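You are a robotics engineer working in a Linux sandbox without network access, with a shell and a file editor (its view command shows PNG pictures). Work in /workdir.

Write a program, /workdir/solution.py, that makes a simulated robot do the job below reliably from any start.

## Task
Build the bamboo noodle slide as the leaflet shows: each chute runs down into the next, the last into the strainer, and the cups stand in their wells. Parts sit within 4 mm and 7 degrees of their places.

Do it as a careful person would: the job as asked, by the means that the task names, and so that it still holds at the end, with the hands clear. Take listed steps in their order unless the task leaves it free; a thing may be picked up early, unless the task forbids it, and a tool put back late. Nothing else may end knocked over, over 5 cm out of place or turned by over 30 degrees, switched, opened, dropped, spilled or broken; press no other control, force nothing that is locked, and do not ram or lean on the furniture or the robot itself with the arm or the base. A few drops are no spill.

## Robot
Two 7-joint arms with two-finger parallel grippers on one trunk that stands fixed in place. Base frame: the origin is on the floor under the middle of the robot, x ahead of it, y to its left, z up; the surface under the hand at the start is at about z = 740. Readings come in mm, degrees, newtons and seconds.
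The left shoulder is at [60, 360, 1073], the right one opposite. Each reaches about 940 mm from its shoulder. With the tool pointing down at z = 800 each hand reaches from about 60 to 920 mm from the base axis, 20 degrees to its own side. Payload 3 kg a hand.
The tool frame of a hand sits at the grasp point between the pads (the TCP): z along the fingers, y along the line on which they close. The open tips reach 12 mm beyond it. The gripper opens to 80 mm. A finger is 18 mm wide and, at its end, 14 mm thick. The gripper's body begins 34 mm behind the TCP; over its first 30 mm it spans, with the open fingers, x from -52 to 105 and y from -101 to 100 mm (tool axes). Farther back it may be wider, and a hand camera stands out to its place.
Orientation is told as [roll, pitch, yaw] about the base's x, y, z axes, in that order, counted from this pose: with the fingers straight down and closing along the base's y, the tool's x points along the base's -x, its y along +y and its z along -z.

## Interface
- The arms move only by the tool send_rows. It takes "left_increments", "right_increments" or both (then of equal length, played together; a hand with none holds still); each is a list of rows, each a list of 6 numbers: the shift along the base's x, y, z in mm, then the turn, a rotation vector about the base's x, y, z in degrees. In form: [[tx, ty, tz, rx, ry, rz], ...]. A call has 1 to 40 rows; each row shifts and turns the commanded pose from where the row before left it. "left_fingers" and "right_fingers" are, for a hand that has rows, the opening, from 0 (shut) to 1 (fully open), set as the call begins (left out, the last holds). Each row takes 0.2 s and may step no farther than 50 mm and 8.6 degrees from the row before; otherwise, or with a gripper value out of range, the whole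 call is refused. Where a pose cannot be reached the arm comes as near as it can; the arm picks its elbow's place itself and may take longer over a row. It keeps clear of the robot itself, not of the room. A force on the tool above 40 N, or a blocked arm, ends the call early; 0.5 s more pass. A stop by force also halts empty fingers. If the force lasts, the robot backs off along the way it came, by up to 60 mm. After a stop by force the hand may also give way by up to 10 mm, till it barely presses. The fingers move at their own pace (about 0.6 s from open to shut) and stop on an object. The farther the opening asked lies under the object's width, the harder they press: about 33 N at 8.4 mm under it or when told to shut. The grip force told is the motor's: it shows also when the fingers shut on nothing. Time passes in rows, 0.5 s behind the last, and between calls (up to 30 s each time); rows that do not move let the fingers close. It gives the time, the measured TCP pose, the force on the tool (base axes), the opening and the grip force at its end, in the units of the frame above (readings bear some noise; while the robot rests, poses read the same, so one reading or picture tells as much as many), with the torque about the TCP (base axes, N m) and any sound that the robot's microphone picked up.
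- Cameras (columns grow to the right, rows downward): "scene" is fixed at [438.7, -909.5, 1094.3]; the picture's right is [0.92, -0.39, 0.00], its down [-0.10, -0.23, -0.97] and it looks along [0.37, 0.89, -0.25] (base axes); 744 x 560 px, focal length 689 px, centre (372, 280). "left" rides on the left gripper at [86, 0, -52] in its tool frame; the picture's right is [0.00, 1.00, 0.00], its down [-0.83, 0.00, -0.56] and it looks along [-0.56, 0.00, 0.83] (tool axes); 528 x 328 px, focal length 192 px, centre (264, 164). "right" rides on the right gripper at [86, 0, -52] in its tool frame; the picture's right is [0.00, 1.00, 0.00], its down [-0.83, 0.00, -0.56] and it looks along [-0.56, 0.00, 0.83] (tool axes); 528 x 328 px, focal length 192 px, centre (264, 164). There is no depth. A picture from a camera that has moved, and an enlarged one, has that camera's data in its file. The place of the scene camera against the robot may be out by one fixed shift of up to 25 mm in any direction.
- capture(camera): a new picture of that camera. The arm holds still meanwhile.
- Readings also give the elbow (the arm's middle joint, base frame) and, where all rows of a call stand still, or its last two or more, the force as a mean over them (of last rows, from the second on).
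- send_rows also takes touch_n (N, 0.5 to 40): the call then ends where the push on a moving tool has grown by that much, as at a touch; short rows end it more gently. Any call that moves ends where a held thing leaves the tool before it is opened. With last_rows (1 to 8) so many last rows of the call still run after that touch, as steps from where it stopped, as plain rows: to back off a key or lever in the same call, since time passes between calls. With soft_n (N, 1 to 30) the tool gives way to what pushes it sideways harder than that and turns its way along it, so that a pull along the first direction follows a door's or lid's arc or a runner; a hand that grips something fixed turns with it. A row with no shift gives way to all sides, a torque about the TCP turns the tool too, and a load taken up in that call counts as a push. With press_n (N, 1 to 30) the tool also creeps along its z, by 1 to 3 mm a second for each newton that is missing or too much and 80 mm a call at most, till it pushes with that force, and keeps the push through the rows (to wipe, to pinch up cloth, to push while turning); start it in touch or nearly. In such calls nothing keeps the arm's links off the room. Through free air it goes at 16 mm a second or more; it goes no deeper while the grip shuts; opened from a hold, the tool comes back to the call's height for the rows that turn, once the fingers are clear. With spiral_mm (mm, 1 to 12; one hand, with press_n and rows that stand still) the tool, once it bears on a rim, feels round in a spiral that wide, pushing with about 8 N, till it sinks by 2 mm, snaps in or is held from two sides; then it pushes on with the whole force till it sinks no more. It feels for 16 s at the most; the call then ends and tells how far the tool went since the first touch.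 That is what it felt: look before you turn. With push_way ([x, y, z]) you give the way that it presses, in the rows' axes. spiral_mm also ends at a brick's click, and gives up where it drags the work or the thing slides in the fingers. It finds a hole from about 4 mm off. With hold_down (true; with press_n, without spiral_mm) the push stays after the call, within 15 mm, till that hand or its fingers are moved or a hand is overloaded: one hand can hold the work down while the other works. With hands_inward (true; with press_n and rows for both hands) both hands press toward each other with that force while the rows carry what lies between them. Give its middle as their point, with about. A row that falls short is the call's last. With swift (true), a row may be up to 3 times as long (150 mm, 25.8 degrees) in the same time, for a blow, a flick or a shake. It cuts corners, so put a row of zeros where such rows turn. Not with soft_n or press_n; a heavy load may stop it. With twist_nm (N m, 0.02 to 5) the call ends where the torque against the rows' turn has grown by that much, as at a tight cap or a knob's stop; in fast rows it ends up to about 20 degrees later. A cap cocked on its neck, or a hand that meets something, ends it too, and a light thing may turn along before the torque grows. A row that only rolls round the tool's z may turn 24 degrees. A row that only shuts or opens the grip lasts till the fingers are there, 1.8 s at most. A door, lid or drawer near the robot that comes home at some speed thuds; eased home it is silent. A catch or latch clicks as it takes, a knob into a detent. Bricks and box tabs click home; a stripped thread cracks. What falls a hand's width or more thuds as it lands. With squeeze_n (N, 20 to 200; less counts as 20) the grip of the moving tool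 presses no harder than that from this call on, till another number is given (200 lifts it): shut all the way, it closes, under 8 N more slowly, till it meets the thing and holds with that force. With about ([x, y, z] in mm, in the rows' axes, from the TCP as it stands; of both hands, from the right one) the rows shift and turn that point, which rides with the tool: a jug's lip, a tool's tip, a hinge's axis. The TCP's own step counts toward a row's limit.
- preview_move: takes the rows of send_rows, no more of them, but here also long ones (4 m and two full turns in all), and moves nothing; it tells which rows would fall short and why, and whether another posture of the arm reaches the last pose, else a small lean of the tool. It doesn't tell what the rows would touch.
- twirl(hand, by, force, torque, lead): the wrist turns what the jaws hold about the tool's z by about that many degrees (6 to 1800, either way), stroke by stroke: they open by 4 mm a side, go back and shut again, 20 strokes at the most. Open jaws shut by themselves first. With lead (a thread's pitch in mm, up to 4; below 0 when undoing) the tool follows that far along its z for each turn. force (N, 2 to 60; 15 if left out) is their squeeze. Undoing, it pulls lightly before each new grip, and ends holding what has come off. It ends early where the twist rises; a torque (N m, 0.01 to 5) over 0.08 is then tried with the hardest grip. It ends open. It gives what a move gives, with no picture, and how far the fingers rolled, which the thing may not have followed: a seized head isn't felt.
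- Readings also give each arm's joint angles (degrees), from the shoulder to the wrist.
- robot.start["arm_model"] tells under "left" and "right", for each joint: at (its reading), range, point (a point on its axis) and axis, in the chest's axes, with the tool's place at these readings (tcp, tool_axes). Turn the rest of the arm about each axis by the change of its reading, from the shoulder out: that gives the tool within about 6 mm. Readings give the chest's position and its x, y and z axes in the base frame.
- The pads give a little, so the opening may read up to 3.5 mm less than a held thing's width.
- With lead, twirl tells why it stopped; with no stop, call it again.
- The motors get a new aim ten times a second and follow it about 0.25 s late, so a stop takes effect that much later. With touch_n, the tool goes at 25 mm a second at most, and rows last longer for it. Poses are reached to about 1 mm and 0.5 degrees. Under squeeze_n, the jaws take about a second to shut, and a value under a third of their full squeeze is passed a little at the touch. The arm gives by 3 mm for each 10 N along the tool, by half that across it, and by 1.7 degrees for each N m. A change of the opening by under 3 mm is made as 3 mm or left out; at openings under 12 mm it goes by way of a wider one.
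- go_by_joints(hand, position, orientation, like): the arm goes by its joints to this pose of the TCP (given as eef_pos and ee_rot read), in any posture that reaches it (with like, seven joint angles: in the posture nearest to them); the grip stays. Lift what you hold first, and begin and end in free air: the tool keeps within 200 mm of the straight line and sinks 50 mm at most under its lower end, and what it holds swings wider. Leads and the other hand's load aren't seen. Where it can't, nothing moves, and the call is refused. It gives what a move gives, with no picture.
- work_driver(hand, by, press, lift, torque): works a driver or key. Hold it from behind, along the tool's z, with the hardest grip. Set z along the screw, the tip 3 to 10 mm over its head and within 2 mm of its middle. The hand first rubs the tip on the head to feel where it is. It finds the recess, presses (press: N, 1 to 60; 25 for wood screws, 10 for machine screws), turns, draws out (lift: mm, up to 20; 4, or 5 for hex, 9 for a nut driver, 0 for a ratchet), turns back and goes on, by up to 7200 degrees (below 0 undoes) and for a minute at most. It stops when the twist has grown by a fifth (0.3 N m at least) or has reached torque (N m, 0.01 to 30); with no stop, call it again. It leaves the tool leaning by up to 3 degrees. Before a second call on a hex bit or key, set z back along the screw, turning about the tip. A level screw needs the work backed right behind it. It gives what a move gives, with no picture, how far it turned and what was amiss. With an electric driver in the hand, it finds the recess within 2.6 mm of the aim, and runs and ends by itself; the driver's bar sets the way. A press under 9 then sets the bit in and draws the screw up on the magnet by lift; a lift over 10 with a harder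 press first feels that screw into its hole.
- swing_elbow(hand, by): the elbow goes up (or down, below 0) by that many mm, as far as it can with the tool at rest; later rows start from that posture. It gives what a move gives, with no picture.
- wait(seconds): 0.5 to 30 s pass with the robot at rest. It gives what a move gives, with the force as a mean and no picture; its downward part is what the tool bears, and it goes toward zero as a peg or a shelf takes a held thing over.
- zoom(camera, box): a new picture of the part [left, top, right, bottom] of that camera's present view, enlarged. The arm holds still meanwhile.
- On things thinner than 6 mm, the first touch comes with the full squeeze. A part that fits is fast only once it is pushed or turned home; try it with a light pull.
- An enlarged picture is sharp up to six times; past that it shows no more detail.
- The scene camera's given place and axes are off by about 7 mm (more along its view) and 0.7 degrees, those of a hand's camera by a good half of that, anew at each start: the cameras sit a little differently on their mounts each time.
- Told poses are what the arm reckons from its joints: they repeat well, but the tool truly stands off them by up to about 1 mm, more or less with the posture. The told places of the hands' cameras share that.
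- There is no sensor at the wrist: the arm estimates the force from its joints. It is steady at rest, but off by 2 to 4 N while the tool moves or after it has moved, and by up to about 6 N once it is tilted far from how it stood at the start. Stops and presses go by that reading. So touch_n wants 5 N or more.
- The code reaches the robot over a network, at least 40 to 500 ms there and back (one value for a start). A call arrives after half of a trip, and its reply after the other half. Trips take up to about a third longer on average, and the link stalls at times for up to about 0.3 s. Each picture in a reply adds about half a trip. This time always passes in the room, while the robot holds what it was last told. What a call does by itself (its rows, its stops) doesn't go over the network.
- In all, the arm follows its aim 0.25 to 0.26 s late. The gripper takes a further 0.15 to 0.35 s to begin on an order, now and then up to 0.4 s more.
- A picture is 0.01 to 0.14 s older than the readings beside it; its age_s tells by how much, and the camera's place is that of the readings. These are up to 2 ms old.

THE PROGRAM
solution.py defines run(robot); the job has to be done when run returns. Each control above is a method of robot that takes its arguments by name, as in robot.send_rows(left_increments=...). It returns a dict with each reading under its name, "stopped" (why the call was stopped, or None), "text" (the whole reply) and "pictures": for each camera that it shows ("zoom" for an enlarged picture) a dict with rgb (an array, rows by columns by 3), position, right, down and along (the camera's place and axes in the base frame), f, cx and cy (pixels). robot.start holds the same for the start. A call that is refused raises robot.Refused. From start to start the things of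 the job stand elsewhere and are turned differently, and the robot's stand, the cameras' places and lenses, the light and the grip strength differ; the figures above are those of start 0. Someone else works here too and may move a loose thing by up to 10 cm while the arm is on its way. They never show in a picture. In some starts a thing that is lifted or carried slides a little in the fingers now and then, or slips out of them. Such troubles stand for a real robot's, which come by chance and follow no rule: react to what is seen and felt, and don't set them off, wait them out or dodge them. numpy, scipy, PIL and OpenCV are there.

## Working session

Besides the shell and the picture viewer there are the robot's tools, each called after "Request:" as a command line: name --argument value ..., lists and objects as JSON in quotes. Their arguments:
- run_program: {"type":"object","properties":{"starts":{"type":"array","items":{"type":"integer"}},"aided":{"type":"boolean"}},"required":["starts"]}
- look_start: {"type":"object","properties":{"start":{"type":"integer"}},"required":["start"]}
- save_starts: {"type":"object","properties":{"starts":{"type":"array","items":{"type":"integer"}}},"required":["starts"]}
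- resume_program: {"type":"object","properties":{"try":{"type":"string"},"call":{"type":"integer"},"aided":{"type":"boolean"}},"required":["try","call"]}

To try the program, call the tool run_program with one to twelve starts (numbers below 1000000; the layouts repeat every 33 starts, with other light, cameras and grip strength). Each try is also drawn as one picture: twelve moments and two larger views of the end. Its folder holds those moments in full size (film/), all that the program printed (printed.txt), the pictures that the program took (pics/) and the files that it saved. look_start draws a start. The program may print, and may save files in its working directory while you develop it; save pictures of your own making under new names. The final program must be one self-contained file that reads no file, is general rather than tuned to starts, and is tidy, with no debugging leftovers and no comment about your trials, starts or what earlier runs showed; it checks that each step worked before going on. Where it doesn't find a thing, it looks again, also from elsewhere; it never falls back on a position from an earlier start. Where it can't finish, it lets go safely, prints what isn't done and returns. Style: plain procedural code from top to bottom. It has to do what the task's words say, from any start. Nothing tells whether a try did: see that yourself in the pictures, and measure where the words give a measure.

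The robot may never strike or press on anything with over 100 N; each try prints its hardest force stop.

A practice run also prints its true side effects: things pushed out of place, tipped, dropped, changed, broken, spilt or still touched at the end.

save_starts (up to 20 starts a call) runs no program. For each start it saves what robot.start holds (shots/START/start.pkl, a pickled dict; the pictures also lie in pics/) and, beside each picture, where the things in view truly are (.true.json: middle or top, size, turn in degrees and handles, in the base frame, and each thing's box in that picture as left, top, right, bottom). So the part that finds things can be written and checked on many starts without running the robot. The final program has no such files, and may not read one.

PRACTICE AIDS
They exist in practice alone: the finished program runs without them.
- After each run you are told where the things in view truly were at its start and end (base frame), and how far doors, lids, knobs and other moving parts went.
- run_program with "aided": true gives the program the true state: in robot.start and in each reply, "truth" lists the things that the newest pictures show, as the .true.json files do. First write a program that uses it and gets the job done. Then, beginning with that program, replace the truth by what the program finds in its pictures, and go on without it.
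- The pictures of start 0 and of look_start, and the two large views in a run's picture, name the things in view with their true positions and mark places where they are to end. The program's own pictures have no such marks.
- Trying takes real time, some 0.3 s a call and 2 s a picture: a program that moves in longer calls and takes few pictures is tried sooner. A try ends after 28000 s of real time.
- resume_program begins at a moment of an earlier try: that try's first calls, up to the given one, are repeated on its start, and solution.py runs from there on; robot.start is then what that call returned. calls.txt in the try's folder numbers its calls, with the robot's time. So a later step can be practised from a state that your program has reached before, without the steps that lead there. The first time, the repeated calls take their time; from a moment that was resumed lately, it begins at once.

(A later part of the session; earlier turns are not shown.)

```bash
cd /workdir && cat src/d_plan.py
```

```text
# ---------------------------------------------------------------- the leaflet's steps and the map

STEPS = ([("tub", "tub", "board", upright(*TUB_WELL, WELL_FLOOR)), ("strainer", "strainer", "tub", upright(0, 0, 11.2))]
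         + [("cup %d" % (k + 1), "cup", "board", upright(*well, WELL_FLOOR)) for k, well in enumerate(CUP_WELLS)]
         + [(name, name, "board", upright(*place, BOARD_TOP)) for name, place in zip(POSTS, PEG_PLACES)]
         + [("chute %d" % (k + 1), "chute", name, upright(0, 0, POSTS[name] - PEG, yaw))
            for k, (name, yaw) in enumerate(zip(POSTS, (180, -90, 0, 0)))]
         + [("spout", "spout", "post 5", upright(0, 0, POSTS["post 5"] - PEG))])
STEPS = {name: dict(kind=kind, base=base, seat=seat) for name, kind, base, seat in STEPS}
PARTS = {step["kind"]: sum(other["kind"] == step["kind"] for other in STEPS.values()) for step in STEPS.values()}
world = {}


def new_thing(kind, pose, lost=False):
    """An entry of the map. Its step is the one that it has fulfilled; a lost thing keeps its last pose."""
    return dict(kind=kind, pose=pose, step=None, lost=lost, sought=False, failed=[], tries=0, moves=0)


def present():
    return [thing for thing in world["things"] if not thing["lost"]]


def missing():
    return [thing for thing in world["things"] if thing["lost"]]


def loose_parts():
    return [thing for thing in present() if thing["step"] is None and thing["kind"] in PARTS]


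def borne_by(thing):
    return [other for other in present() if other["step"] in STEPS and STEPS[other["step"]]["base"] == thing["step"]]


def is_done(name):
    return any(thing["step"] == name for thing in present())


def seat_of(name):
    """Where the part of this step belongs, with the board where it is now."""
    return world["board"]["pose"] if name == "board" else seat_of(STEPS[name]["base"]) @ STEPS[name]["seat"]


def skin_of(thing):
    return carry(thing["pose"], MODELS[thing["kind"]]["skin"])


def middle_of(thing):
    return carry(thing["pose"], MODELS[thing["kind"]]["middle"])


def is_standing(thing):
    return lean_of(thing["pose"]) < 4 and abs(thing["pose"][2, 3] - world["table"]) < 4


def over_board(points, margin=0):
    return (np.abs(carry(inverse(world["board"]["pose"]), points)[:, :2]) < (190 + margin, 98.5 + margin)).all(1)


# ---------------------------------------------------------------- reach and room

STANDOFF = 45.0
HOVER = 24.0
LIFT = 32.0
AMPLE = 30.0
STEEPEST = -0.45
SWEEP = 34.0
TRIES_A_PART = 12
TRIES_IN_ALL = 70


def posture(hand, tool):
    """Where the wrist and the elbow will be for this tool pose, how far the arm is stretched, and how
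    far the last joint is turned toward the robot's middle."""
    shoulder, axis = world["shoulders"][hand], tool[:3, 2]
    flange = tool[:3, 3] - 207 * axis
    inward = (shoulder - flange) * (1, 1, 0.5)
    offset = unit(inward - (inward @ axis) * axis)
    wrist = flange + 88 * offset
    stretch = np.linalg.norm(wrist - shoulder)
    along = (wrist - shoulder) / stretch
    middle = min((stretch ** 2 + 326.6 ** 2 - 392.8 ** 2) / (2 * stretch), 326.0)
    elbow = shoulder + middle * along + np.sqrt(326.6 ** 2 - middle ** 2) * unit((0, 0, 1) - along[2] * along)
    twist = SIDE[hand] * np.degrees(np.arctan2(-offset @ tool[:3, 1], offset @ tool[:3, 0]))
    return wrist, elbow, stretch, (twist + 135) % 360 - 135


def strain(hand, tool, farthest=715.0):
    """How awkward a tool pose is for an arm: infinite where it cannot take it."""
    wrist, elbow, stretch, twist = posture(hand, tool)
    drop = np.degrees(np.arcsin(unit(elbow - wrist)[2])) + 12
    outward = unit((wrist - world["shoulders"][hand]) * (1, 1, 0))
    bend = 90 - drop - np.degrees(np.arctan2(tool[:3, 2] @ outward, -tool[2, 2]))
    if not (330 < stretch < farthest and -107 < twist < 197 and bend > -15 and tool[2, 2] < STEEPEST):
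        return np.inf
    return max(0, stretch - 675) / 25 + max(0, stretch - 705) / 2 + max(0, 15 - bend) / 25 + max(0, abs(twist - 45) - 125) / 40


def cloud(parts):
    """Sets of points as one, sorted from the top down."""
    points = np.vstack(parts + [np.zeros((1, 3))])
    return points[np.argsort(-points[:, 2])]


def surroundings(*without):
    """The surface points of everything on the table but the given things."""
    return cloud([skin_of(thing) for thing in world["things"] if all(thing is not other for other in without)])


def fixed_points():
    return surroundings(*loose_parts(), *missing())


def gap(bodies, points, floor=True):
    """The least distance from convex bodies to the points, the table and the board, up to AMPLE."""
    least = AMPLE
    for pose, body in bodies:
        corners = carry(pose, body["corners"])
        low, high = corners.min(0) - least, corners.max(0) + least
        near = points[:np.searchsorted(-points[:, 2], -low[2])]
        near = near[((near > low) & (near < high)).all(1)]
        if len(near):
            normals = body["planes"][:, :3] @ pose[:3, :3].T
            least = min(least, (near @ normals.T + body["planes"][:, 3] - normals @ pose[:3, 3]).max(1).min())
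        if floor and low[2] < world["table"] + BOARD_TOP:
            local = carry(inverse(world["board"]["pose"]), corners)
            least = min(least, corners[:, 2].min() - world["table"], (np.abs(local) - (190, 98.5, BOARD_TOP)).max(1).min())
    return least


def room(hand, tool, opening, points, load=None):
    """The least distance from the hand, the forearm and the load (kind and pose in the tool) to anything."""
    bodies = [(tool, body) for body in fingers_at(opening) + HAND]
    if load is not None:
        bodies += [(tool @ load[1], body) for body in MODELS[load[0]]["solids"]]
    wrist, elbow, _, _ = posture(hand, tool)
    near = points[:np.searchsorted(-points[:, 2], 70 + AMPLE - wrist[2])] - wrist
    forearm = elbow - wrist
    along = np.clip(near @ forearm / (forearm @ forearm), 0, 1)
    arm = np.linalg.norm(near - along[:, None] * forearm, axis=1).min(initial=np.inf) - 70
    return min(gap(bodies, points), arm, wrist[2] - 70 - world["table"])


def backed(tool, distance):
    return tool @ frame((0, 0, -distance))


def raised(pose, height):
    return shifted(pose, (0, 0, height))


def grip_fits(kind, grip):
    """Whether the open hand gets to this grip without touching the part itself."""
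    if "fits" not in grip:
        skin, bodies = cloud([MODELS[kind]["skin"]]), fingers_at(grip["opening"]) + HAND
        grip["fits"] = all(gap([(backed(grip["tool"], back), body) for body in bodies], skin, False) > 1
                           for back in (0, 12, 25))
    return grip["fits"]


def access(hand, tool, opening, points):
    """What it costs to come in along the fingers and to leave upward with the part, or the reverse."""
    cost = strain(hand, tool)
    if cost == np.inf:
        return cost
    ways = [backed(tool, STANDOFF), raised(tool, LIFT), backed(tool, STANDOFF / 2)]
    cost, least = max(cost, strain(hand, ways[0]), strain(hand, ways[1])), AMPLE
    for pose in [tool] + ways:
        if cost < np.inf and least > 2.5:
            least = min(least, room(hand, pose, opening, points))
    return cost + max(0, 14 - least) ** 2 / 22 if least > 2.5 else np.inf


def is_pinned(kind, pose, points):
    """Whether something is over the part, so that it cannot be lifted from this pose or lowered into it."""
    points = points[np.linalg.norm(points - carry(pose, MODELS[kind]["middle"]), axis=1) < MODELS[kind]["radius"] + LIFT]
    distances = [np.min([(carry(inverse(raised(pose, height)), points) @ body["planes"][:, :3].T + body["planes"][:, 3]).max(1)
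                         for body in MODELS[kind]["solids"]], axis=0) for height in (0, 12, 22, LIFT)]
    return bool(((distances[0] > 0) & (np.min(distances, axis=0) < -4)).any())


def grip_costs(kind, pose, points, *partners):
    """For each hand and family of grips, the cost of each heading on a part at this pose. Given other
    such costs, only the families that serve there are weighed."""
    points = points[np.linalg.norm(points[:, :2] - pose[:2, 3], axis=1) < 330 + 2 * MODELS[kind]["radius"]]
    costs = {hand: [np.full(len(family), np.inf) for family in GRIPS[kind]] for hand in HANDS}
    for hand in () if is_pinned(kind, pose, points) else HANDS:
        for row, family in enumerate(GRIPS[kind]):
            if not partners or any(partner[hand][row].min() < np.inf for partner in partners):
                for column, grip in enumerate(family):
                    tool = pose @ grip["tool"]
                    if tool[2, 2] < STEEPEST and grip_fits(kind, grip):
                        costs[hand][row][column] = grip["cost"] / 2 + access(hand, tool, grip["opening"], points)
    return costs


def lowest(costs):
    return min(row.min() for hand in HANDS for row in costs[hand])


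def hardship(kind, pose, points):
    """The cost of the best grip on a part at this pose, or of the first one that is easy."""
    least = np.inf
    for grip in () if is_pinned(kind, pose, points) else (grip for family in GRIPS[kind] for grip in family):
        for hand in HANDS:
            if least > 2 and (pose @ grip["tool"])[2, 2] < STEEPEST and grip_fits(kind, grip):
                least = min(least, grip["cost"] / 2 + access(hand, pose @ grip["tool"], grip["opening"], points))
    return least


def best_move(thing, takes, goal, gives):
    """The best grip that serves both at the thing's place and at the goal, or at one as good as the goal."""
    best, symmetry = dict(cost=np.inf), MODELS[thing["kind"]]["symmetry"]
    for hand in HANDS:
        for family, taking, giving in zip(GRIPS[thing["kind"]], takes[hand], gives[hand]):
            headings = np.array([grip["heading"] for grip in family])
            turns = headings[None, :] - headings[:, None]
            swings = np.abs((turns + yaw_of(goal) - yaw_of(thing["pose"]) + 180) % 360 - 180)
            costs = taking[:, None] + giving[None, :] + swings / 250
            if symmetry:
                costs[turns % symmetry != 0] = np.inf
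            for k, grip in enumerate(family):
                costs[k] += sum(3 if failed is grip else 1.5 * is_alike(failed, grip)
                                for used, failed in thing["failed"] if used == hand)
            first, second = np.unravel_index(costs.argmin(), costs.shape)
            if costs[first, second] < best["cost"]:
                best = dict(cost=costs[first, second], hand=hand, thing=thing, grip=family[first],
                            goal=goal @ upright(0, 0, 0, turns[first, second]), step=None)
    return best


def is_alike(grip, other):
    return (grip["tool"][:3, :3] * other["tool"][:3, :3]).sum() > 2.8


def free_spots(thing, rest, shun=()):
    """Poses on the open table where the thing could be set down, the handiest first."""
    shape, points, found = MODELS[thing["kind"]], surroundings(thing), []
    any_way = shape["symmetry"] < 360 and abs(rest[2, 2]) > 0.99
    for x, y in block((600, 620, 640, 670, 720, 780, 850), range(-455, 500, 35), [0])[:, :2]:
        for yaw in [yaw_of(world["board"]["pose"])] if any_way else range(0, 360, 45):
            pose = upright(x, y, world["table"], yaw) @ rest
            skin = carry(pose, shape["skin"][::5])
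            if skin[:, 0].min() > 555 and not over_board(skin, 12).any():
                around = gap([(pose, body) for body in shape["solids"]], points, False)
                crowd = sum(max(0, 190 - np.linalg.norm(place - (x, y))) for place in shun)
                if around > 14:
                    found.append((abs(y + 20) / 150 + abs(x - 640) / 100 + (AMPLE - around) / 10 + crowd / 40, pose))
    return [pose for _, pose in sorted(found, key=lambda entry: entry[0])]


def move_aside(thing, takes, gives=None, shun=(), rest=np.eye(4), ahead=None):
    """A move to a free spot of the table. Given the costs at a goal, to a spot from which that can be
    reached; given points that lie ahead, to a spot that they will not shut in."""
    points, best, tried = surroundings(thing), dict(cost=np.inf), 0
    for spot in free_spots(thing, rest, shun)[:150] if lowest(takes) < np.inf else []:
        there = grip_costs(thing["kind"], spot, points, takes)
        move = best_move(thing, takes, spot, there)
        if move["cost"] < np.inf and gives is not None:
            there = grip_costs(thing["kind"], spot, points, gives)
            move["cost"] += best_move(dict(thing, pose=spot, failed=[]), there, spot, gives)["cost"]
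        if move["cost"] < np.inf and ahead is not None:
            move["cost"] += hardship(thing["kind"], spot, ahead)
        tried += move["cost"] < np.inf
        if move["cost"] + 0.1 * tried < best["cost"]:
            best = move
        if tried >= (5 if best["cost"] < 6 else 15):
            break
    return best


def make_room(thing, poses, depth=2):
    """A move that takes away a part which hinders the hand at the thing's place or at its goal.
    What is built is only taken off where nothing else helps."""
    places = [pose[:2, 3] for pose in poses]

    def distance(other):
        return min(np.linalg.norm(middle_of(other)[:2] - place) for place in places) - 2 * MODELS[other["kind"]]["radius"]

    def hardship_without(others):
        return sum(hardship(thing["kind"], pose, surroundings(thing, *others)) for pose in poses)

    loose = sorted((other for other in loose_parts() if other is not thing and distance(other) < 220), key=distance)
    built = [other for name in STEPS for other in present() if other["step"] == name and other is not thing]
    gone = loose[::-1] if hardship_without(loose) < np.inf else built + loose[::-1]
    now, least = hardship_without([]), hardship_without(gone)
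    for other in list(gone) if least + 2 < now else []:
        fewer = [rest for rest in gone if rest is not other]
        stays_borne = not any(other is borne for rest in fewer for borne in borne_by(rest))
        if stays_borne and hardship_without(fewer) < min(now - 1.5, least + (10 if other["step"] else 2.5)):
            gone = fewer
    for other in gone[::-1] if least + 2 < now else []:
        if not borne_by(other) and other["moves"] < 4 and other["tries"] < TRIES_A_PART:
            move = move_aside(other, grip_costs(other["kind"], other["pose"], surroundings(other)), shun=places)
            move = make_room(other, [other["pose"]], depth - 1) if move["cost"] == np.inf and depth else move
            if move["cost"] < np.inf:
                return move
    return dict(cost=np.inf)


def sweep_move(thing):
    """For a part that lies against the board's edge: a sweep away from it with the open fingers astride the part."""
    points, best, local = surroundings(thing), dict(cost=np.inf), carry(inverse(world["board"]["pose"]), middle_of(thing))
    away = unit(world["board"]["pose"][:3, :2] @ (local[:2] - np.clip(local[:2], (-190, -98.5), (190, 98.5))))
    swept = [(shifted(thing["pose"], SWEEP * away), body) for body in MODELS[thing["kind"]]["solids"]]
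    if over_board(skin_of(thing), 25).any() and gap(swept, points, False) > 5:
        for grip in (grip for family in GRIPS[thing["kind"]] for grip in family if grip["width"] > 30):
            tool = thing["pose"] @ grip["tool"]
            if tool[2, 2] < -0.9 and abs(tool[:3, 1] @ away) > 0.7 and grip_fits(thing["kind"], grip):
                tips = np.vstack([carry(tool, body["corners"]) for body in fingers_at(grip["opening"])])
                tool = raised(tool, max(0, world["table"] + BOARD_TOP + 3 - tips[:, 2].min()))
                for hand in HANDS:
                    cost = sum(access(hand, shifted(tool, way * away), grip["opening"], points) for way in (0, SWEEP))
                    cost += np.linalg.norm(tool[:3, 3] - middle_of(thing)) / 10
                    if cost < best["cost"]:
                        best = dict(cost=cost, hand=hand, thing=thing, sweep=SWEEP * away, step=None, goal=swept[0][0],
                                    grip=dict(grip, tool=inverse(thing["pose"]) @ tool))
    return best


def tidy_move(thing):
    """The next move toward standing a fallen or stray part on the open table: at once, by way of laying it
    down turned or on its side, or first sweeping it free or making room."""
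    kind = thing["kind"]
    takes = grip_costs(kind, thing["pose"], surroundings(thing))
    move = move_aside(thing, takes)
    if move["cost"] > 9 and MODELS[kind]["rests"] and lean_of(thing["pose"]) > 30:
        standing = {hand: [np.array([grip["cost"] / 2 if grip["tool"][2, 2] < -0.55 else np.inf for grip in family])
                           for family in GRIPS[kind]] for hand in HANDS}
        for rest in MODELS[kind]["rests"][:2]:
            detour = move_aside(thing, takes, standing, rest=rest) if abs(rest[2, 2]) < 0.5 else move
            if detour["cost"] + 2 * thing["moves"] < move["cost"]:
                move = detour
    move = move if move["cost"] < np.inf or is_standing(thing) else sweep_move(thing)
    return move if move["cost"] < np.inf else make_room(thing, [thing["pose"]])


def building_move(name):
    """The next move toward this step: a part straight to its place, by way of a spot on the table,
    or first making room."""
    kind, goal, options = STEPS[name]["kind"], seat_of(name), []
    for thing in loose_parts():
        if thing["kind"] == kind and lean_of(thing["pose"]) < 30 and thing["tries"] < TRIES_A_PART:
            takes, gives = (grip_costs(kind, pose, surroundings(thing)) for pose in (thing["pose"], goal))
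            options.append((dict(best_move(thing, takes, goal, gives), step=name), thing, takes, gives))
    best = min((option[0] for option in options), key=lambda move: move["cost"], default=dict(cost=np.inf))
    if best["cost"] < 4.5 or not options:
        return best
    _, thing, takes, gives = min(options, key=lambda option: lowest(option[2]))
    if lowest(takes) + lowest(gives) > 5:
        clearing = make_room(thing, [thing["pose"], goal])
        if clearing["cost"] + 4 < best["cost"]:
            return clearing
    if lowest(gives) < np.inf:
        detour = move_aside(thing, takes, gives)
        if detour["cost"] + 3 + 2 * thing["moves"] < best["cost"]:
            return detour
    return best


def rescue_move(name, spared):
    """A move that takes away a loose part which this step would shut in."""
    fixed = fixed_points()
    ahead = cloud([fixed, carry(seat_of(name), MODELS[STEPS[name]["kind"]]["skin"])])
    for thing in loose_parts():
        if thing is not spared and thing["moves"] < 4 and thing["tries"] < TRIES_A_PART:
            then = hardship(thing["kind"], thing["pose"], ahead)
            if then > 5 and hardship(thing["kind"], thing["pose"], fixed) + 1.5 < then:
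                move = move_aside(thing, grip_costs(thing["kind"], thing["pose"], surroundings(thing)), ahead=ahead)
                move = move if move["cost"] < np.inf else make_room(thing, [thing["pose"]])
                if move["cost"] < np.inf:
                    return move
    return None


def next_move():
    """What to move next: parts that have fallen or are shut in, then for the first step that is still open
    any part that it would shut in, then its own part."""
    for thing in loose_parts():
        is_handy = is_standing(thing) and hardship(thing["kind"], thing["pose"], fixed_points()) < np.inf
        move = dict(cost=np.inf) if is_handy or thing["tries"] >= TRIES_A_PART else tidy_move(thing)
        if move["cost"] < np.inf:
            return move
    for name, step in STEPS.items():
        move = building_move(name) if is_done(step["base"]) and not is_done(name) else dict(cost=np.inf)
        if move["cost"] < np.inf:
            return move["step"] and rescue_move(name, move["thing"]) or move
    return None


# ---------------------------------------------------------------- paths

def tool_of(numbers):
    """The tool pose for a place, a lean about the turned x and y axes, and a turn about the vertical."""
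    return frame(numbers[:3], turn((0, 0, numbers[5])) @ turn((numbers[3], numbers[4], 0)) @ DOWN)


def numbers_of(hand, tool):
    """The reverse of tool_of, with the turn counted as the arm's last joint can take it."""
    _, _, z, w = Rotation.from_matrix(tool[:3, :3] @ DOWN).as_quat()
    spin = np.degrees(2 * np.arctan2(z, w))
    lean = turn_of(turn((0, 0, -spin)) @ tool[:3, :3] @ DOWN)
    outward = tool[:3, 3] - world["shoulders"][hand]
    expected = np.degrees(np.arctan2(outward[1], outward[0])) - SIDE[hand] * posture(hand, tool)[3]
    return np.r_[tool[:3, 3], lean[:2], spin + 360 * round((expected - spin) / 360)]


def length_of(a, b):
    return max(np.linalg.norm(b[:3] - a[:3]), 3.0 * np.linalg.norm(b[3:] - a[3:]))


def toll(path, grounded):
    """The length of a path, weighted by its risk. An empty hand is safest high up. A load, which would touch
    the table with the tool at the grounded height, is safest low, off the board and far from the table's edge."""
    shares = np.linspace(0.05, 0.95, 10)[:, None]
    total = 0.0
    for a, b in zip(path, path[1:]):
        places = a[:3] + shares * (b - a)[:3]
        risk = np.maximum(0, 1000 - places[:, 2]) / 150
        if grounded is not None:
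            risk = np.abs(places[:, 2] - grounded) / 35 + np.maximum(0, 625 - places[:, 0]) / 25 + over_board(places)
        total += length_of(a, b) * (0.7 + risk.mean()) + 30
    return total


def sketches(hand, ends, empty, chance):
    """Many paths to choose from: straight, up and over, and by way of points nearer to the shoulder."""
    def way_out(numbers, rise, back, aside, height, righted):
        inward = unit((world["shoulders"][hand] - numbers[:3]) * (1, 1, 0))
        above = numbers + (0, 0, rise, 0, 0, 0)
        clear = above + np.r_[back * inward + aside * np.cross(inward, (0, 0, 1)), 0, 0, 0]
        clear[2] = max(clear[2], height)
        clear[3:5] *= 1 - righted
        return [above, clear]

    lower, upper = sorted(at[2] for at in ends)
    pairs = [[[], []]]
    for height in upper + np.arange(0, 330, 30.0):
        for backs in ((0, 0), (130, 0), (0, 130), (130, 130)):
            pairs.append([way_out(at, height - at[2], back, 0, height, 0) for at, back in zip(ends, backs)])
    for _ in range(400):
        height = chance.uniform(lower, upper + 260)
        pairs.append([way_out(at, chance.choice((0.0, 30.0, 60.0, 110.0, 170.0)), chance.uniform(0, 330),
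                              chance.uniform(-140, 140), height, chance.choice((0, 1)) * empty) for at in ends])
    paths = [[ends[0]] + out + back[::-1] + [ends[1]] for out, back in pairs]
    return [[path[0]] + [b for a, b in zip(path, path[1:]) if length_of(a, b) > 1e-6] for path in paths]


def varied(path, chance):
    """The path with one waypoint left out, moved, or added."""
    path, k, choice = list(path), chance.integers(1, len(path)), chance.random()
    if choice < 0.15 and k < len(path) - 1:
        return path[:k] + path[k + 1:]
    if choice < 0.45 or k == len(path) - 1:
        path.insert(k, path[k - 1] + chance.random() * (path[k] - path[k - 1]))
    step = chance.normal(size=6) * (70, 70, 50, 0, 0, 25) * (chance.random(6) < 0.6) * chance.choice((0.3, 1.0, 1.6))
    path[k] = path[k] + step
    return path


def route(hand, start, end, opening, points, load=None):
    """Waypoints of a free path between two tool poses, or None, and the margin that it keeps."""
    ends = [numbers_of(hand, start), numbers_of(hand, end)]
    slack = [room(hand, pose, opening, points, load) for pose in (start, end)]
    farthest = max(711.0, posture(hand, start)[2] + 1, posture(hand, end)[2] + 1)
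    chance, known, grounded = np.random.default_rng(1), {}, None
    if load is not None:
        grounded = start[2, 3] - carry(start @ load[1], MODELS[load[0]]["skin"])[:, 2].min() + world["table"]

    def is_clear(numbers, margin):
        tool = tool_of(numbers)
        needed = min([margin] + [least - 1.5 + 0.08 * length_of(numbers, at) for least, at in zip(slack, ends)])
        awkward = strain(hand, tool, farthest) == np.inf and length_of(numbers, ends[0]) > 60
        return not awkward and room(hand, tool, opening, points, load) >= needed

    def is_free(path, margin):
        keys = [(margin, a.tobytes(), b.tobytes()) for a, b in zip(path, path[1:])]
        if not all(known.get(key, True) for key in keys):
            return False
        for key, a, b in zip(keys, path, path[1:]):
            if key not in known:
                shares = np.linspace(1, 0, int(length_of(a, b) / 14) + 1, endpoint=False)
                known[key] = all(is_clear(a + share * (b - a), margin) for share in shares[np.argsort(-shares * 4 % 1)])
            if not known[key]:
                return False
        return True

    paths = sorted(sketches(hand, ends, load is None, chance), key=lambda path: toll(path, grounded))
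    for margin in (26, 14, 6, 2.5):
        for path in paths:
            if is_free(path, margin):
                for _ in range(0 if load is None or len(path) < 2 else 700):
                    trial = varied(path, chance)
                    if toll(trial, grounded) < toll(path, grounded) - 3 and is_free(trial, margin):
                        path = trial
                return path, margin
    return None, 0
```

```bash
cd /workdir && sed -n 1,380p src/e_act.py
```

```text
# ---------------------------------------------------------------- moving

PARKING = {hand: tool_of(np.array([660, 510 * SIDE[hand], 1075, 0, -25, -80.0 * SIDE[hand]])) for hand in HANDS}
EASY_JOINTS = [-15, 15, 0, 100, 0, 60, -100]


def other_hand(hand):
    return HANDS[hand == "left"]


def tool_now(hand):
    reading = world["reading"]
    axes = Rotation.from_euler("xyz", reading[hand + "_ee_rot"], degrees=True).as_matrix()
    return frame(reading[hand + "_eef_pos"], axes @ DOWN)


def opening_now(hand):
    return world["reading"][hand + "_opening"]


def is_near(pose, other, shift, angle):
    off = difference(pose, other)
    return np.linalg.norm(off[:3]) < shift and np.linalg.norm(off[3:]) < angle


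def is_at(hand, tool, shift, angle):
    return is_near(tool_now(hand), tool, shift, angle)


def send(hand, poses, **options):
    """Leads the commanded pose through the given poses, a row each; False if something stopped it."""
    for first in range(0, len(poses), 40):
        chain = [world["aims"][hand]] + poses[first:first + 40]
        rows = [difference(after, before).tolist() for before, after in zip(chain, chain[1:])]
        world["reading"] = world["robot"].send_rows(**{hand + "_increments": rows}, **options)
        world["aims"][hand] = chain[-1]
        if world["reading"]["stopped"]:
            start, way = chain[1][:3, 3], unit(chain[-1][:3, 3] - chain[1][:3, 3])
            on_line = frame(start + way * (way @ (tool_now(hand)[:3, 3] - start)), chain[-1][:3, :3])
            world["aims"][hand] = on_line if "touch_n" in options else tool_now(hand)
            world["doubt"] |= "touch_n" not in options
            break
    if not is_at(hand, world["aims"][hand], 3.5, 2):
        world["aims"][hand] = tool_now(hand)
    return not world["reading"]["stopped"]


def poses_between(a, b, pace):
    turning = np.linalg.norm(b[3:5] - a[3:5]) + abs(b[5] - a[5])
    count = max(1, int(np.ceil(max(np.linalg.norm(b[:3] - a[:3]) / pace, turning / min(7.5, pace / 3)))))
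    return [tool_of(a + (b - a) * k / count) for k in range(1, count + 1)]


def glide(hand, tool, pace=15.0, **options):
    """A short straight move."""
    a, b = numbers_of(hand, world["aims"][hand]), numbers_of(hand, tool)
    b[5] = a[5] + (b[5] - a[5] + 180) % 360 - 180
    return send(hand, poses_between(a, b, pace) + [tool] * ("touch_n" not in options), **options)


def feel_to(hand, start, end, point, pace, touch):
    """Goes to start and from there to end by touch, making up for what a point of the tool was off at start."""
    if not glide(hand, start) or not (is_at(hand, start, 2.5, 2) or glide(hand, start) and is_at(hand, start, 4, 2)):
        return False
    off = carry(start, point) - carry(tool_now(hand), point)
    off *= np.linalg.norm(off) > 0.6
    count = int(np.linalg.norm(end[:3, 3] - start[:3, 3]) / pace) + 1
    poses = [shifted(start, off + (end[:3, 3] - start[:3, 3]) * k / count) for k in range(count + 1)]
    return send(hand, poses, touch_n=touch)


def set_fingers(hand, opening):
    if abs(opening - opening_now(hand)) > 1.5:
        send(hand, [world["aims"][hand]], **{hand + "_fingers": opening / 80})


def follow(hand, path, pace):
    """Runs along the waypoints, resting a moment at each so that no corner is cut."""
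    tool = tool_of(path[-1])
    poses = [pose for a, b in zip(path, path[1:]) for pose in poses_between(a, b, pace) + [tool_of(b)] * 2]
    if not send(hand, poses or [tool]):
        return False
    return is_at(hand, tool, 3.5, 2) or is_at(hand, tool, 15, 6) and glide(hand, tool) and is_at(hand, tool, 3.5, 2)


def travel(hand, tool):
    """Takes the empty hand to a pose by a free path, the slower the tighter that is."""
    path, margin = route(hand, world["aims"][hand], tool, opening_now(hand), surroundings())
    return path is not None and follow(hand, path, 18 if margin < 10 else 38)


def climb(hand):
    """Takes the hand straight up, above anything that may stand where it is not known to."""
    here = world["aims"][hand]
    for back in (0, 40, 80):
        above = raised(backed(here, back), max(0, 1040 - backed(here, back)[2, 3]))
        if strain(hand, above) < np.inf and room(hand, above, opening_now(hand), surroundings()) > 10:
            return travel(hand, above)
    return False


def is_contorted(hand):
    joints = world["reading"][hand + "_joint angles"]
    return max(abs(joints[0]), abs(joints[2])) > 70 or abs(joints[4]) > 100


def park(hand):
    """Takes an arm back to its own side, from where its camera watches the board."""
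    if not is_at(hand, PARKING[hand], 10, 10) and not travel(hand, PARKING[hand]):
        if not (climb(hand) and travel(hand, PARKING[hand])):
            return False
    set_fingers(hand, 80)
    if is_contorted(hand):
        robot, reading = world["robot"], world["reading"]
        try:
            world["reading"] = robot.go_by_joints(hand=hand, position=reading[hand + "_eef_pos"],
                                                  orientation=reading[hand + "_ee_rot"], like=EASY_JOINTS)
            world["aims"][hand] = tool_now(hand)
        except robot.Refused:
            pass
    return True


# ---------------------------------------------------------------- looking

SHAKE = np.array([0.3, 0.3, 0.3, 0.05, 0.05, 0.05])
MOUNT = np.array([5, 5, 8, 0.5, 0.5, 0.5])
STANDING = np.array([4, 4, 0.6, 0.15, 0.15, 6])
ANYHOW = np.array([5, 5, 2, 3, 3, 6])
TABLE = (545, 1100, -560, 630)
LOOKOUTS = dict(left=[(700, 330, 1070, 0, 0, 0), (590, 90, 1070, 0, 0, 35),
                      (720, 290, 1080, -4, -14, -75), (750, 200, 1070, 0, 30, -180)],
                right=[(600, -110, 1030, 0, 0, -25), (640, -330, 1040, 0, 0, 0),
                       (700, -330, 1030, 0, 0, 80), (750, -220, 1020, 0, 30, 180)])


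def look(hand, *subjects, whole=True):
    """A whole picture from the hand's camera, and an enlarged one of each set of points."""
    robot, shake, camera = world["robot"], np.zeros(6), world["cameras"][hand]
    replies = [robot.capture(camera=hand)] if whole else []
    for points in subjects:
        pixels, _, inside = project(dict(camera, told=tool_now(hand) @ camera["told"]), points)
        if inside.sum() >= 3:
            low, high = pixels[inside].min(0) - 5, pixels[inside].max(0) + 5
            half = camera["size"] * np.clip(((high - low) / camera["size"]).max(), 1 / 6, 1) / 2
            middle = np.clip((low + high) / 2, half, camera["size"] - half)
            if half[0] < 0.42 * camera["size"][0] or not whole:
                replies.append(robot.zoom(camera=hand, box=np.r_[middle - half, middle + half].tolist()))
    other = other_hand(hand)
    blinds = [(tool_now(hand), body) for body in fingers_at(opening_now(hand)) + [PALM]]
    blinds += [(tool_now(other), body) for body in fingers_at(opening_now(other)) + HAND]
    return [view_of(next(iter(reply["pictures"].values())), camera["mount"], shake, blinds) for reply in replies]


def wide_ones(views):
    return [view for view in views if view["f"] < 1.1 * min(other["f"] for other in views)]


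def assembly():
    """The board and what is built on it, as one group to fit."""
    built = [thing for thing in present() if thing["step"] is not None]
    return built, frame(world["board"]["pose"][:3, 3]), np.array([3, 3, 0.7, 0.1, 0.1, 1])


def nearest_like(goal, thing):
    """Of the poses that are as good as the goal for this part, the one turned most like the part."""
    symmetry = MODELS[thing["kind"]]["symmetry"] or 0.001
    return goal @ upright(0, 0, 0, symmetry * round(yaw_of(inverse(goal) @ thing["pose"]) / symmetry))


def turn_by_sign(thing, views, loyalty):
    """Finds on which side the spout has its pipe, or at which end a fallen post has its peg."""
    height, others = POSTS.get(thing["kind"], PEG) - PEG, [other for other in present() if other is not thing]
    turns, beyond = [upright(0, 0, 0, yaw) for yaw in range(0, 360, 5)], (0, 27)
    if height:
        ends = (np.eye(4), frame((0, 0, height), turn((180, 0, 0))))
        turns, beyond = [end @ upright(0, 0, 0, yaw) for end in ends for yaw in range(0, 90, 15)], (2, height + 1)

    def evidence(motion):
        trial = dict(thing, pose=thing["pose"] @ motion)
        share, count = support(trial, views, others, 1.2, True, beyond)
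        sunk = skin_of(trial)[:, 2].min() < skin_of(thing)[:, 2].min() - 5
        return (share - 0.35) * count + 160 * loyalty * (motion is turns[0]) - 100 * sunk

    thing["pose"] = thing["pose"] @ max(turns, key=evidence)


def fit_loose(thing, views, loyalty=0.0):
    """Fits a loose thing. A standing post is also fitted by the way its square peg is turned, and keeps to
    the known turn unless another fits better by more than the loyalty. Other round things keep theirs,
    or when they lie are counted as lying on their x axis."""
    before, others = thing["pose"], [other for other in present() if other is not thing]
    group = [thing], frame(middle_of(thing)), STANDING if is_standing(thing) else ANYHOW
    adjust([group], views, others, (4, 3, 2, 1.5, 1, 1))
    if thing["kind"] == "spout" or thing["kind"] in POSTS and lean_of(before) > 30 and not loyalty:
        turn_by_sign(thing, views, loyalty)
        adjust([group], views, others, (3, 2, 1.5, 1, 1))
    pose, symmetry = thing["pose"], MODELS[thing["kind"]]["symmetry"]
    if symmetry < 360 and abs(pose[2, 2]) < 0.8:
        thing["pose"] = pose @ upright(0, 0, 0, np.degrees(np.arctan2(-pose[2, 1], -pose[2, 0])))
    elif symmetry == 0:
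        thing["pose"] = nearest_like(pose, dict(thing, pose=before))
    elif symmetry == 90:
        trials = []
        for yaw in range(0, 90, 15):
            trial = dict(thing, pose=pose @ upright(0, 0, 0, yaw))
            adjust([([trial], frame(pose[:3, 3]), np.array([0.3, 0.3, 0.2, 0.03, 0.03, 10]))], views, others,
                   (1.5, 1.2, 1, 0.8, 0.6, 0.5))
            trials.append((support(trial, views, others, 0.3, True)[0] + loyalty * (yaw == 0), trial["pose"]))
        thing["pose"] = nearest_like(max(trials, key=lambda entry: entry[0])[1], dict(thing, pose=before))


def is_borne_out(thing, views):
    share, count = support(thing, views, present())
    return share > 0.45 and count > 30


def check_seat(name, thing, views):
    """Whether the pictures show the part sitting in its place; if so, it has fulfilled that step."""
    thing.update(step=None, pose=nearest_like(seat_of(name), thing))
    adjust([([thing], frame(thing["pose"][:3, 3]), np.array([2, 2, 2, 1, 1, 2])), assembly()], views, present(),
           (4, 3, 2, 1.5, 1, 1))
    if is_borne_out(thing, views) and is_near(thing["pose"], nearest_like(seat_of(name), thing), 3, 5):
        thing["step"] = name
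    return thing["step"] == name


def is_gone(thing, view):
    """Whether a picture that shows the thing's place well fails to show the thing. What is built needs more proof."""
    distance = np.linalg.norm(middle_of(thing) - lens_of(view)[:3, 3])
    others, within = [other for other in present() if other is not thing], max(1.6, distance / 200)
    share, count = support(thing, [view], others, within)
    if distance > 2.2 * view["f"] or count < (80 if thing["step"] else 40) or share > 0.5:
        return False
    trial = dict(thing)
    adjust([([trial], frame(middle_of(thing)), np.array([2, 2, 2, 0.3, 0.3, 0.5]))], [view], others, (4, 3, 2))
    return max(share, support(trial, [view], others, within)[0]) < (0.28 if thing["step"] else 0.38)


def check_map(views):
    """Marks the things in plain view as lost if they are not where they were. True if all is as it was."""
    unchanged = True
    for thing in present():
        covered = thing["step"] in STEPS and (borne_by(thing) or world["board"]["lost"])
        exempt = covered or thing["kind"] == "leaflet" or "hold" in thing
        if not exempt and any(is_gone(thing, view) for view in views[:1 if thing["step"] is None else None]):
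            thing["lost"], unchanged = True, False
    return unchanged


def lay_board(pose):
    """Puts the board flat on the table at this pose, with all that is built on it."""
    before, flat = world["board"]["pose"], upright(*pose[:2, 3], world["table"], yaw_of(pose))
    for thing in world["things"]:
        if thing["step"] in STEPS:
            thing["pose"] = flat @ np.linalg.inv(before) @ thing["pose"]
    world["board"].update(pose=flat, step="board", lost=False)


# ---------------------------------------------------------------- finding

def places_in(area, pitch=6):
    """A grid on the table, or on the board where that is known to lie."""
    low, high = np.maximum(area[::2], TABLE[::2]), np.minimum(area[1::2], TABLE[1::2])
    places = block(np.arange(low[0], high[0], pitch), np.arange(low[1], high[1], pitch), [world["table"]])
    if pitch < 10:
        places[:, 2] += BOARD_TOP * over_board(places)
    return places.reshape(-1, 3)


def area_round(place, reach):
    return place[0] - reach, place[0] + reach, place[1] - reach, place[1] + reach


def overlaps(thing, others):
    """Whether the thing would stand where one of the others is."""
    points = [carry(other["pose"], MODELS[other["kind"]]["skin"] * (scale, scale, 1))
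              for other in others for scale in ((1, 0.7) if other["kind"] in PARTS else (1,))]
    return gap([(thing["pose"], body) for body in MODELS[thing["kind"]]["solids"]], cloud(points), False) < -4


def find_board(views, calibrating=False):
    """Finds the board. When calibrating, it is first found in each picture by itself, and the fit gives
    the height of the table and the errors of the cameras' mounts too."""
    wides, mounts = wide_ones(views), [camera["mount"] for camera in world["cameras"].values()] * calibrating
    for attempt, basis in enumerate([wides] + [[view] for view in wides] * calibrating):
        for values in mounts + [view["shake"] for view in views]:
            values[:] = 0
        for pose, _ in standing_guesses("board", places_in((600, 1000, -300, 300), 16), basis, world["table"], 3)[:1]:
            trial, pivot = new_thing("board", pose), frame(pose[:3, 3])
            for view in wides * calibrating:
                leeway = np.array([12, 12, 12, 0.5, 0.5, 1.5])
                alone = polish("board", pose, pivot, leeway, [view], world["table"], (10, 7, 5, 3, 2, 1.5), 1000)[0]
                view["shake"][:3] = pose[:3, 3] - alone[:3, 3]
            adjust([([trial], pivot, np.array([20, 20, 0.4, 0.01, 0.01, 5]))], views, [],
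                   (5, 5, 5, 4, 4, 3, 3, 2, 1.5, 1, 1), SHAKE, MOUNT if calibrating else None)
            shares = [support(trial, [view for view in views if view["mount"] is mount], [])[0] for mount in mounts]
            if min(shares) > 0.78 - 0.02 * attempt if calibrating else support(trial, views, [])[0] > 0.4:
                world["table"] = trial["pose"][2, 3] if calibrating else world["table"]
                lay_board(trial["pose"])
                return True
    return False


def strangeness(views, area):
    """Points over the area, and how well the pictures agree that something is there which is not on the map.
    What the map explains is blanked out of these pictures for the searches that follow."""
    for view in views:
        clues_of(view, world["table"])["free"] = uncovered(view, bodies_of(present())[1:])
    places = np.vstack([places_in(area, 9) + (0, 0, height) for height in (12, 30, 48, 70)])
    poses = np.tile(np.eye(4), (len(places), 1, 1))
    poses[:, :3, 3] = places
    return places, likeness(spots(block((-4, 4), (-4, 4), [0]), STRANGE), poses, views, world["table"])


def next_lead(views, hand, seen):
    """The place on this hand's side that is most worth a close look, apart from those seen, or None."""
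    places, scores = strangeness(views, TABLE)
    open_ = (scores > 0.6) & (SIDE[hand] * places[:, 1] > -150) & (cdist(places, seen + [(0, 0, 0)]).min(1) > 90)
    best = np.argsort(-scores * open_)[:min(open_.sum(), 2500)]
    places, weights = places[best], (scores[best] - 0.55) ** 2
    if len(places) < 5:
        return None
    apart, away = cdist(places, places), cdist(places, [middle_of(thing) for thing in missing()]).min(1)
    heart = ((apart < 30) @ weights * np.exp(-away / 300)).argmax()
    return np.average(places, 0, weights * (apart[heart] < 100) * (apart < 30)[apart[heart] < 45].any(0))


def suspects(views, area, fallen):
    """Poses in the area that lost things may have, each with its merit, the best first. A thing that has been
    handled is only sought when fallen poses are sought too."""
    wides, table, found = wide_ones(views), world["table"], []
    places, scores = strangeness(wides, area)
    strange = places[(scores > max(0.5, scores.max(initial=0) - 0.2)) & fallen]
    for kind in sorted({thing["kind"] for thing in missing() if fallen or thing["moves"] + thing["tries"] < 2} - {"board"}):
        places = places_in(area, 6 if kind in PARTS else 16)
        standing = standing_guesses(kind, places, wides, table, 2 * PARTS.get(kind, 1) + 4)
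        lying = fallen_guesses(kind, strange, wides, table) if len(strange) and kind in PARTS else []
        for k, (pose, score) in enumerate(standing + lying):
            trial, stands = new_thing(kind, pose), k < len(standing)
            if score > 0.4:
                leeway = STANDING * (2, 2, 0.1, 0.1, 0.1, 1) if stands else 2 * ANYHOW
                adjust([([trial], frame(middle_of(trial)), leeway)], wides, present(),
                       (3, 2, 1.5, 1.5) if stands else (6, 5, 4, 3, 3, 2, 2, 1.5, 1.5))
                score = merits(kind, trial["pose"][None], wides, table, 1, True)[0] - 0.6 if fallen else score
                share, count = support(trial, wides, present(), 1.0 if kind in PARTS else 1.5)
                if not overlaps(trial, present()):
                    found.append((score + share * count / (count + 30) + POSTS.get(kind, 0) / 1500, trial))
    return sorted(found, key=lambda entry: -entry[0])


def restore(trial):
    """Puts a lost thing of this kind back on the map."""
    lost = [thing for thing in missing() if thing["kind"] == trial["kind"]]
    thing = min(lost, key=lambda thing: np.linalg.norm(middle_of(thing) - middle_of(trial)))
    thing.update(pose=trial["pose"], step=trial["step"], lost=False, sought=False)


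def is_wanted(kind):
    return any(thing["kind"] == kind for thing in missing())


def identify(views, area, fallen):
    """Looks in the pictures for the lost things, first in their places on the board, then in the area."""
    if world["board"]["lost"] and not find_board(views):
        return
    for name, step in STEPS.items():
        if is_wanted(step["kind"]) and is_done(step["base"]) and not is_done(name):
            trial = new_thing(step["kind"], seat_of(name))
            if likeness(MODELS[step["kind"]]["spots"], trial["pose"][None], wide_ones(views), world["table"]) > 0.25:
                if check_seat(name, trial, views):
                    restore(trial)
    taken = []
    for merit, trial in suspects(views, area, fallen):
        if merit > 0.95 and is_wanted(trial["kind"]) and not overlaps(trial, taken):
            if trial["kind"] in PARTS:
                fit_loose(trial, views)
            if trial["kind"] not in PARTS or is_borne_out(trial, views):
```

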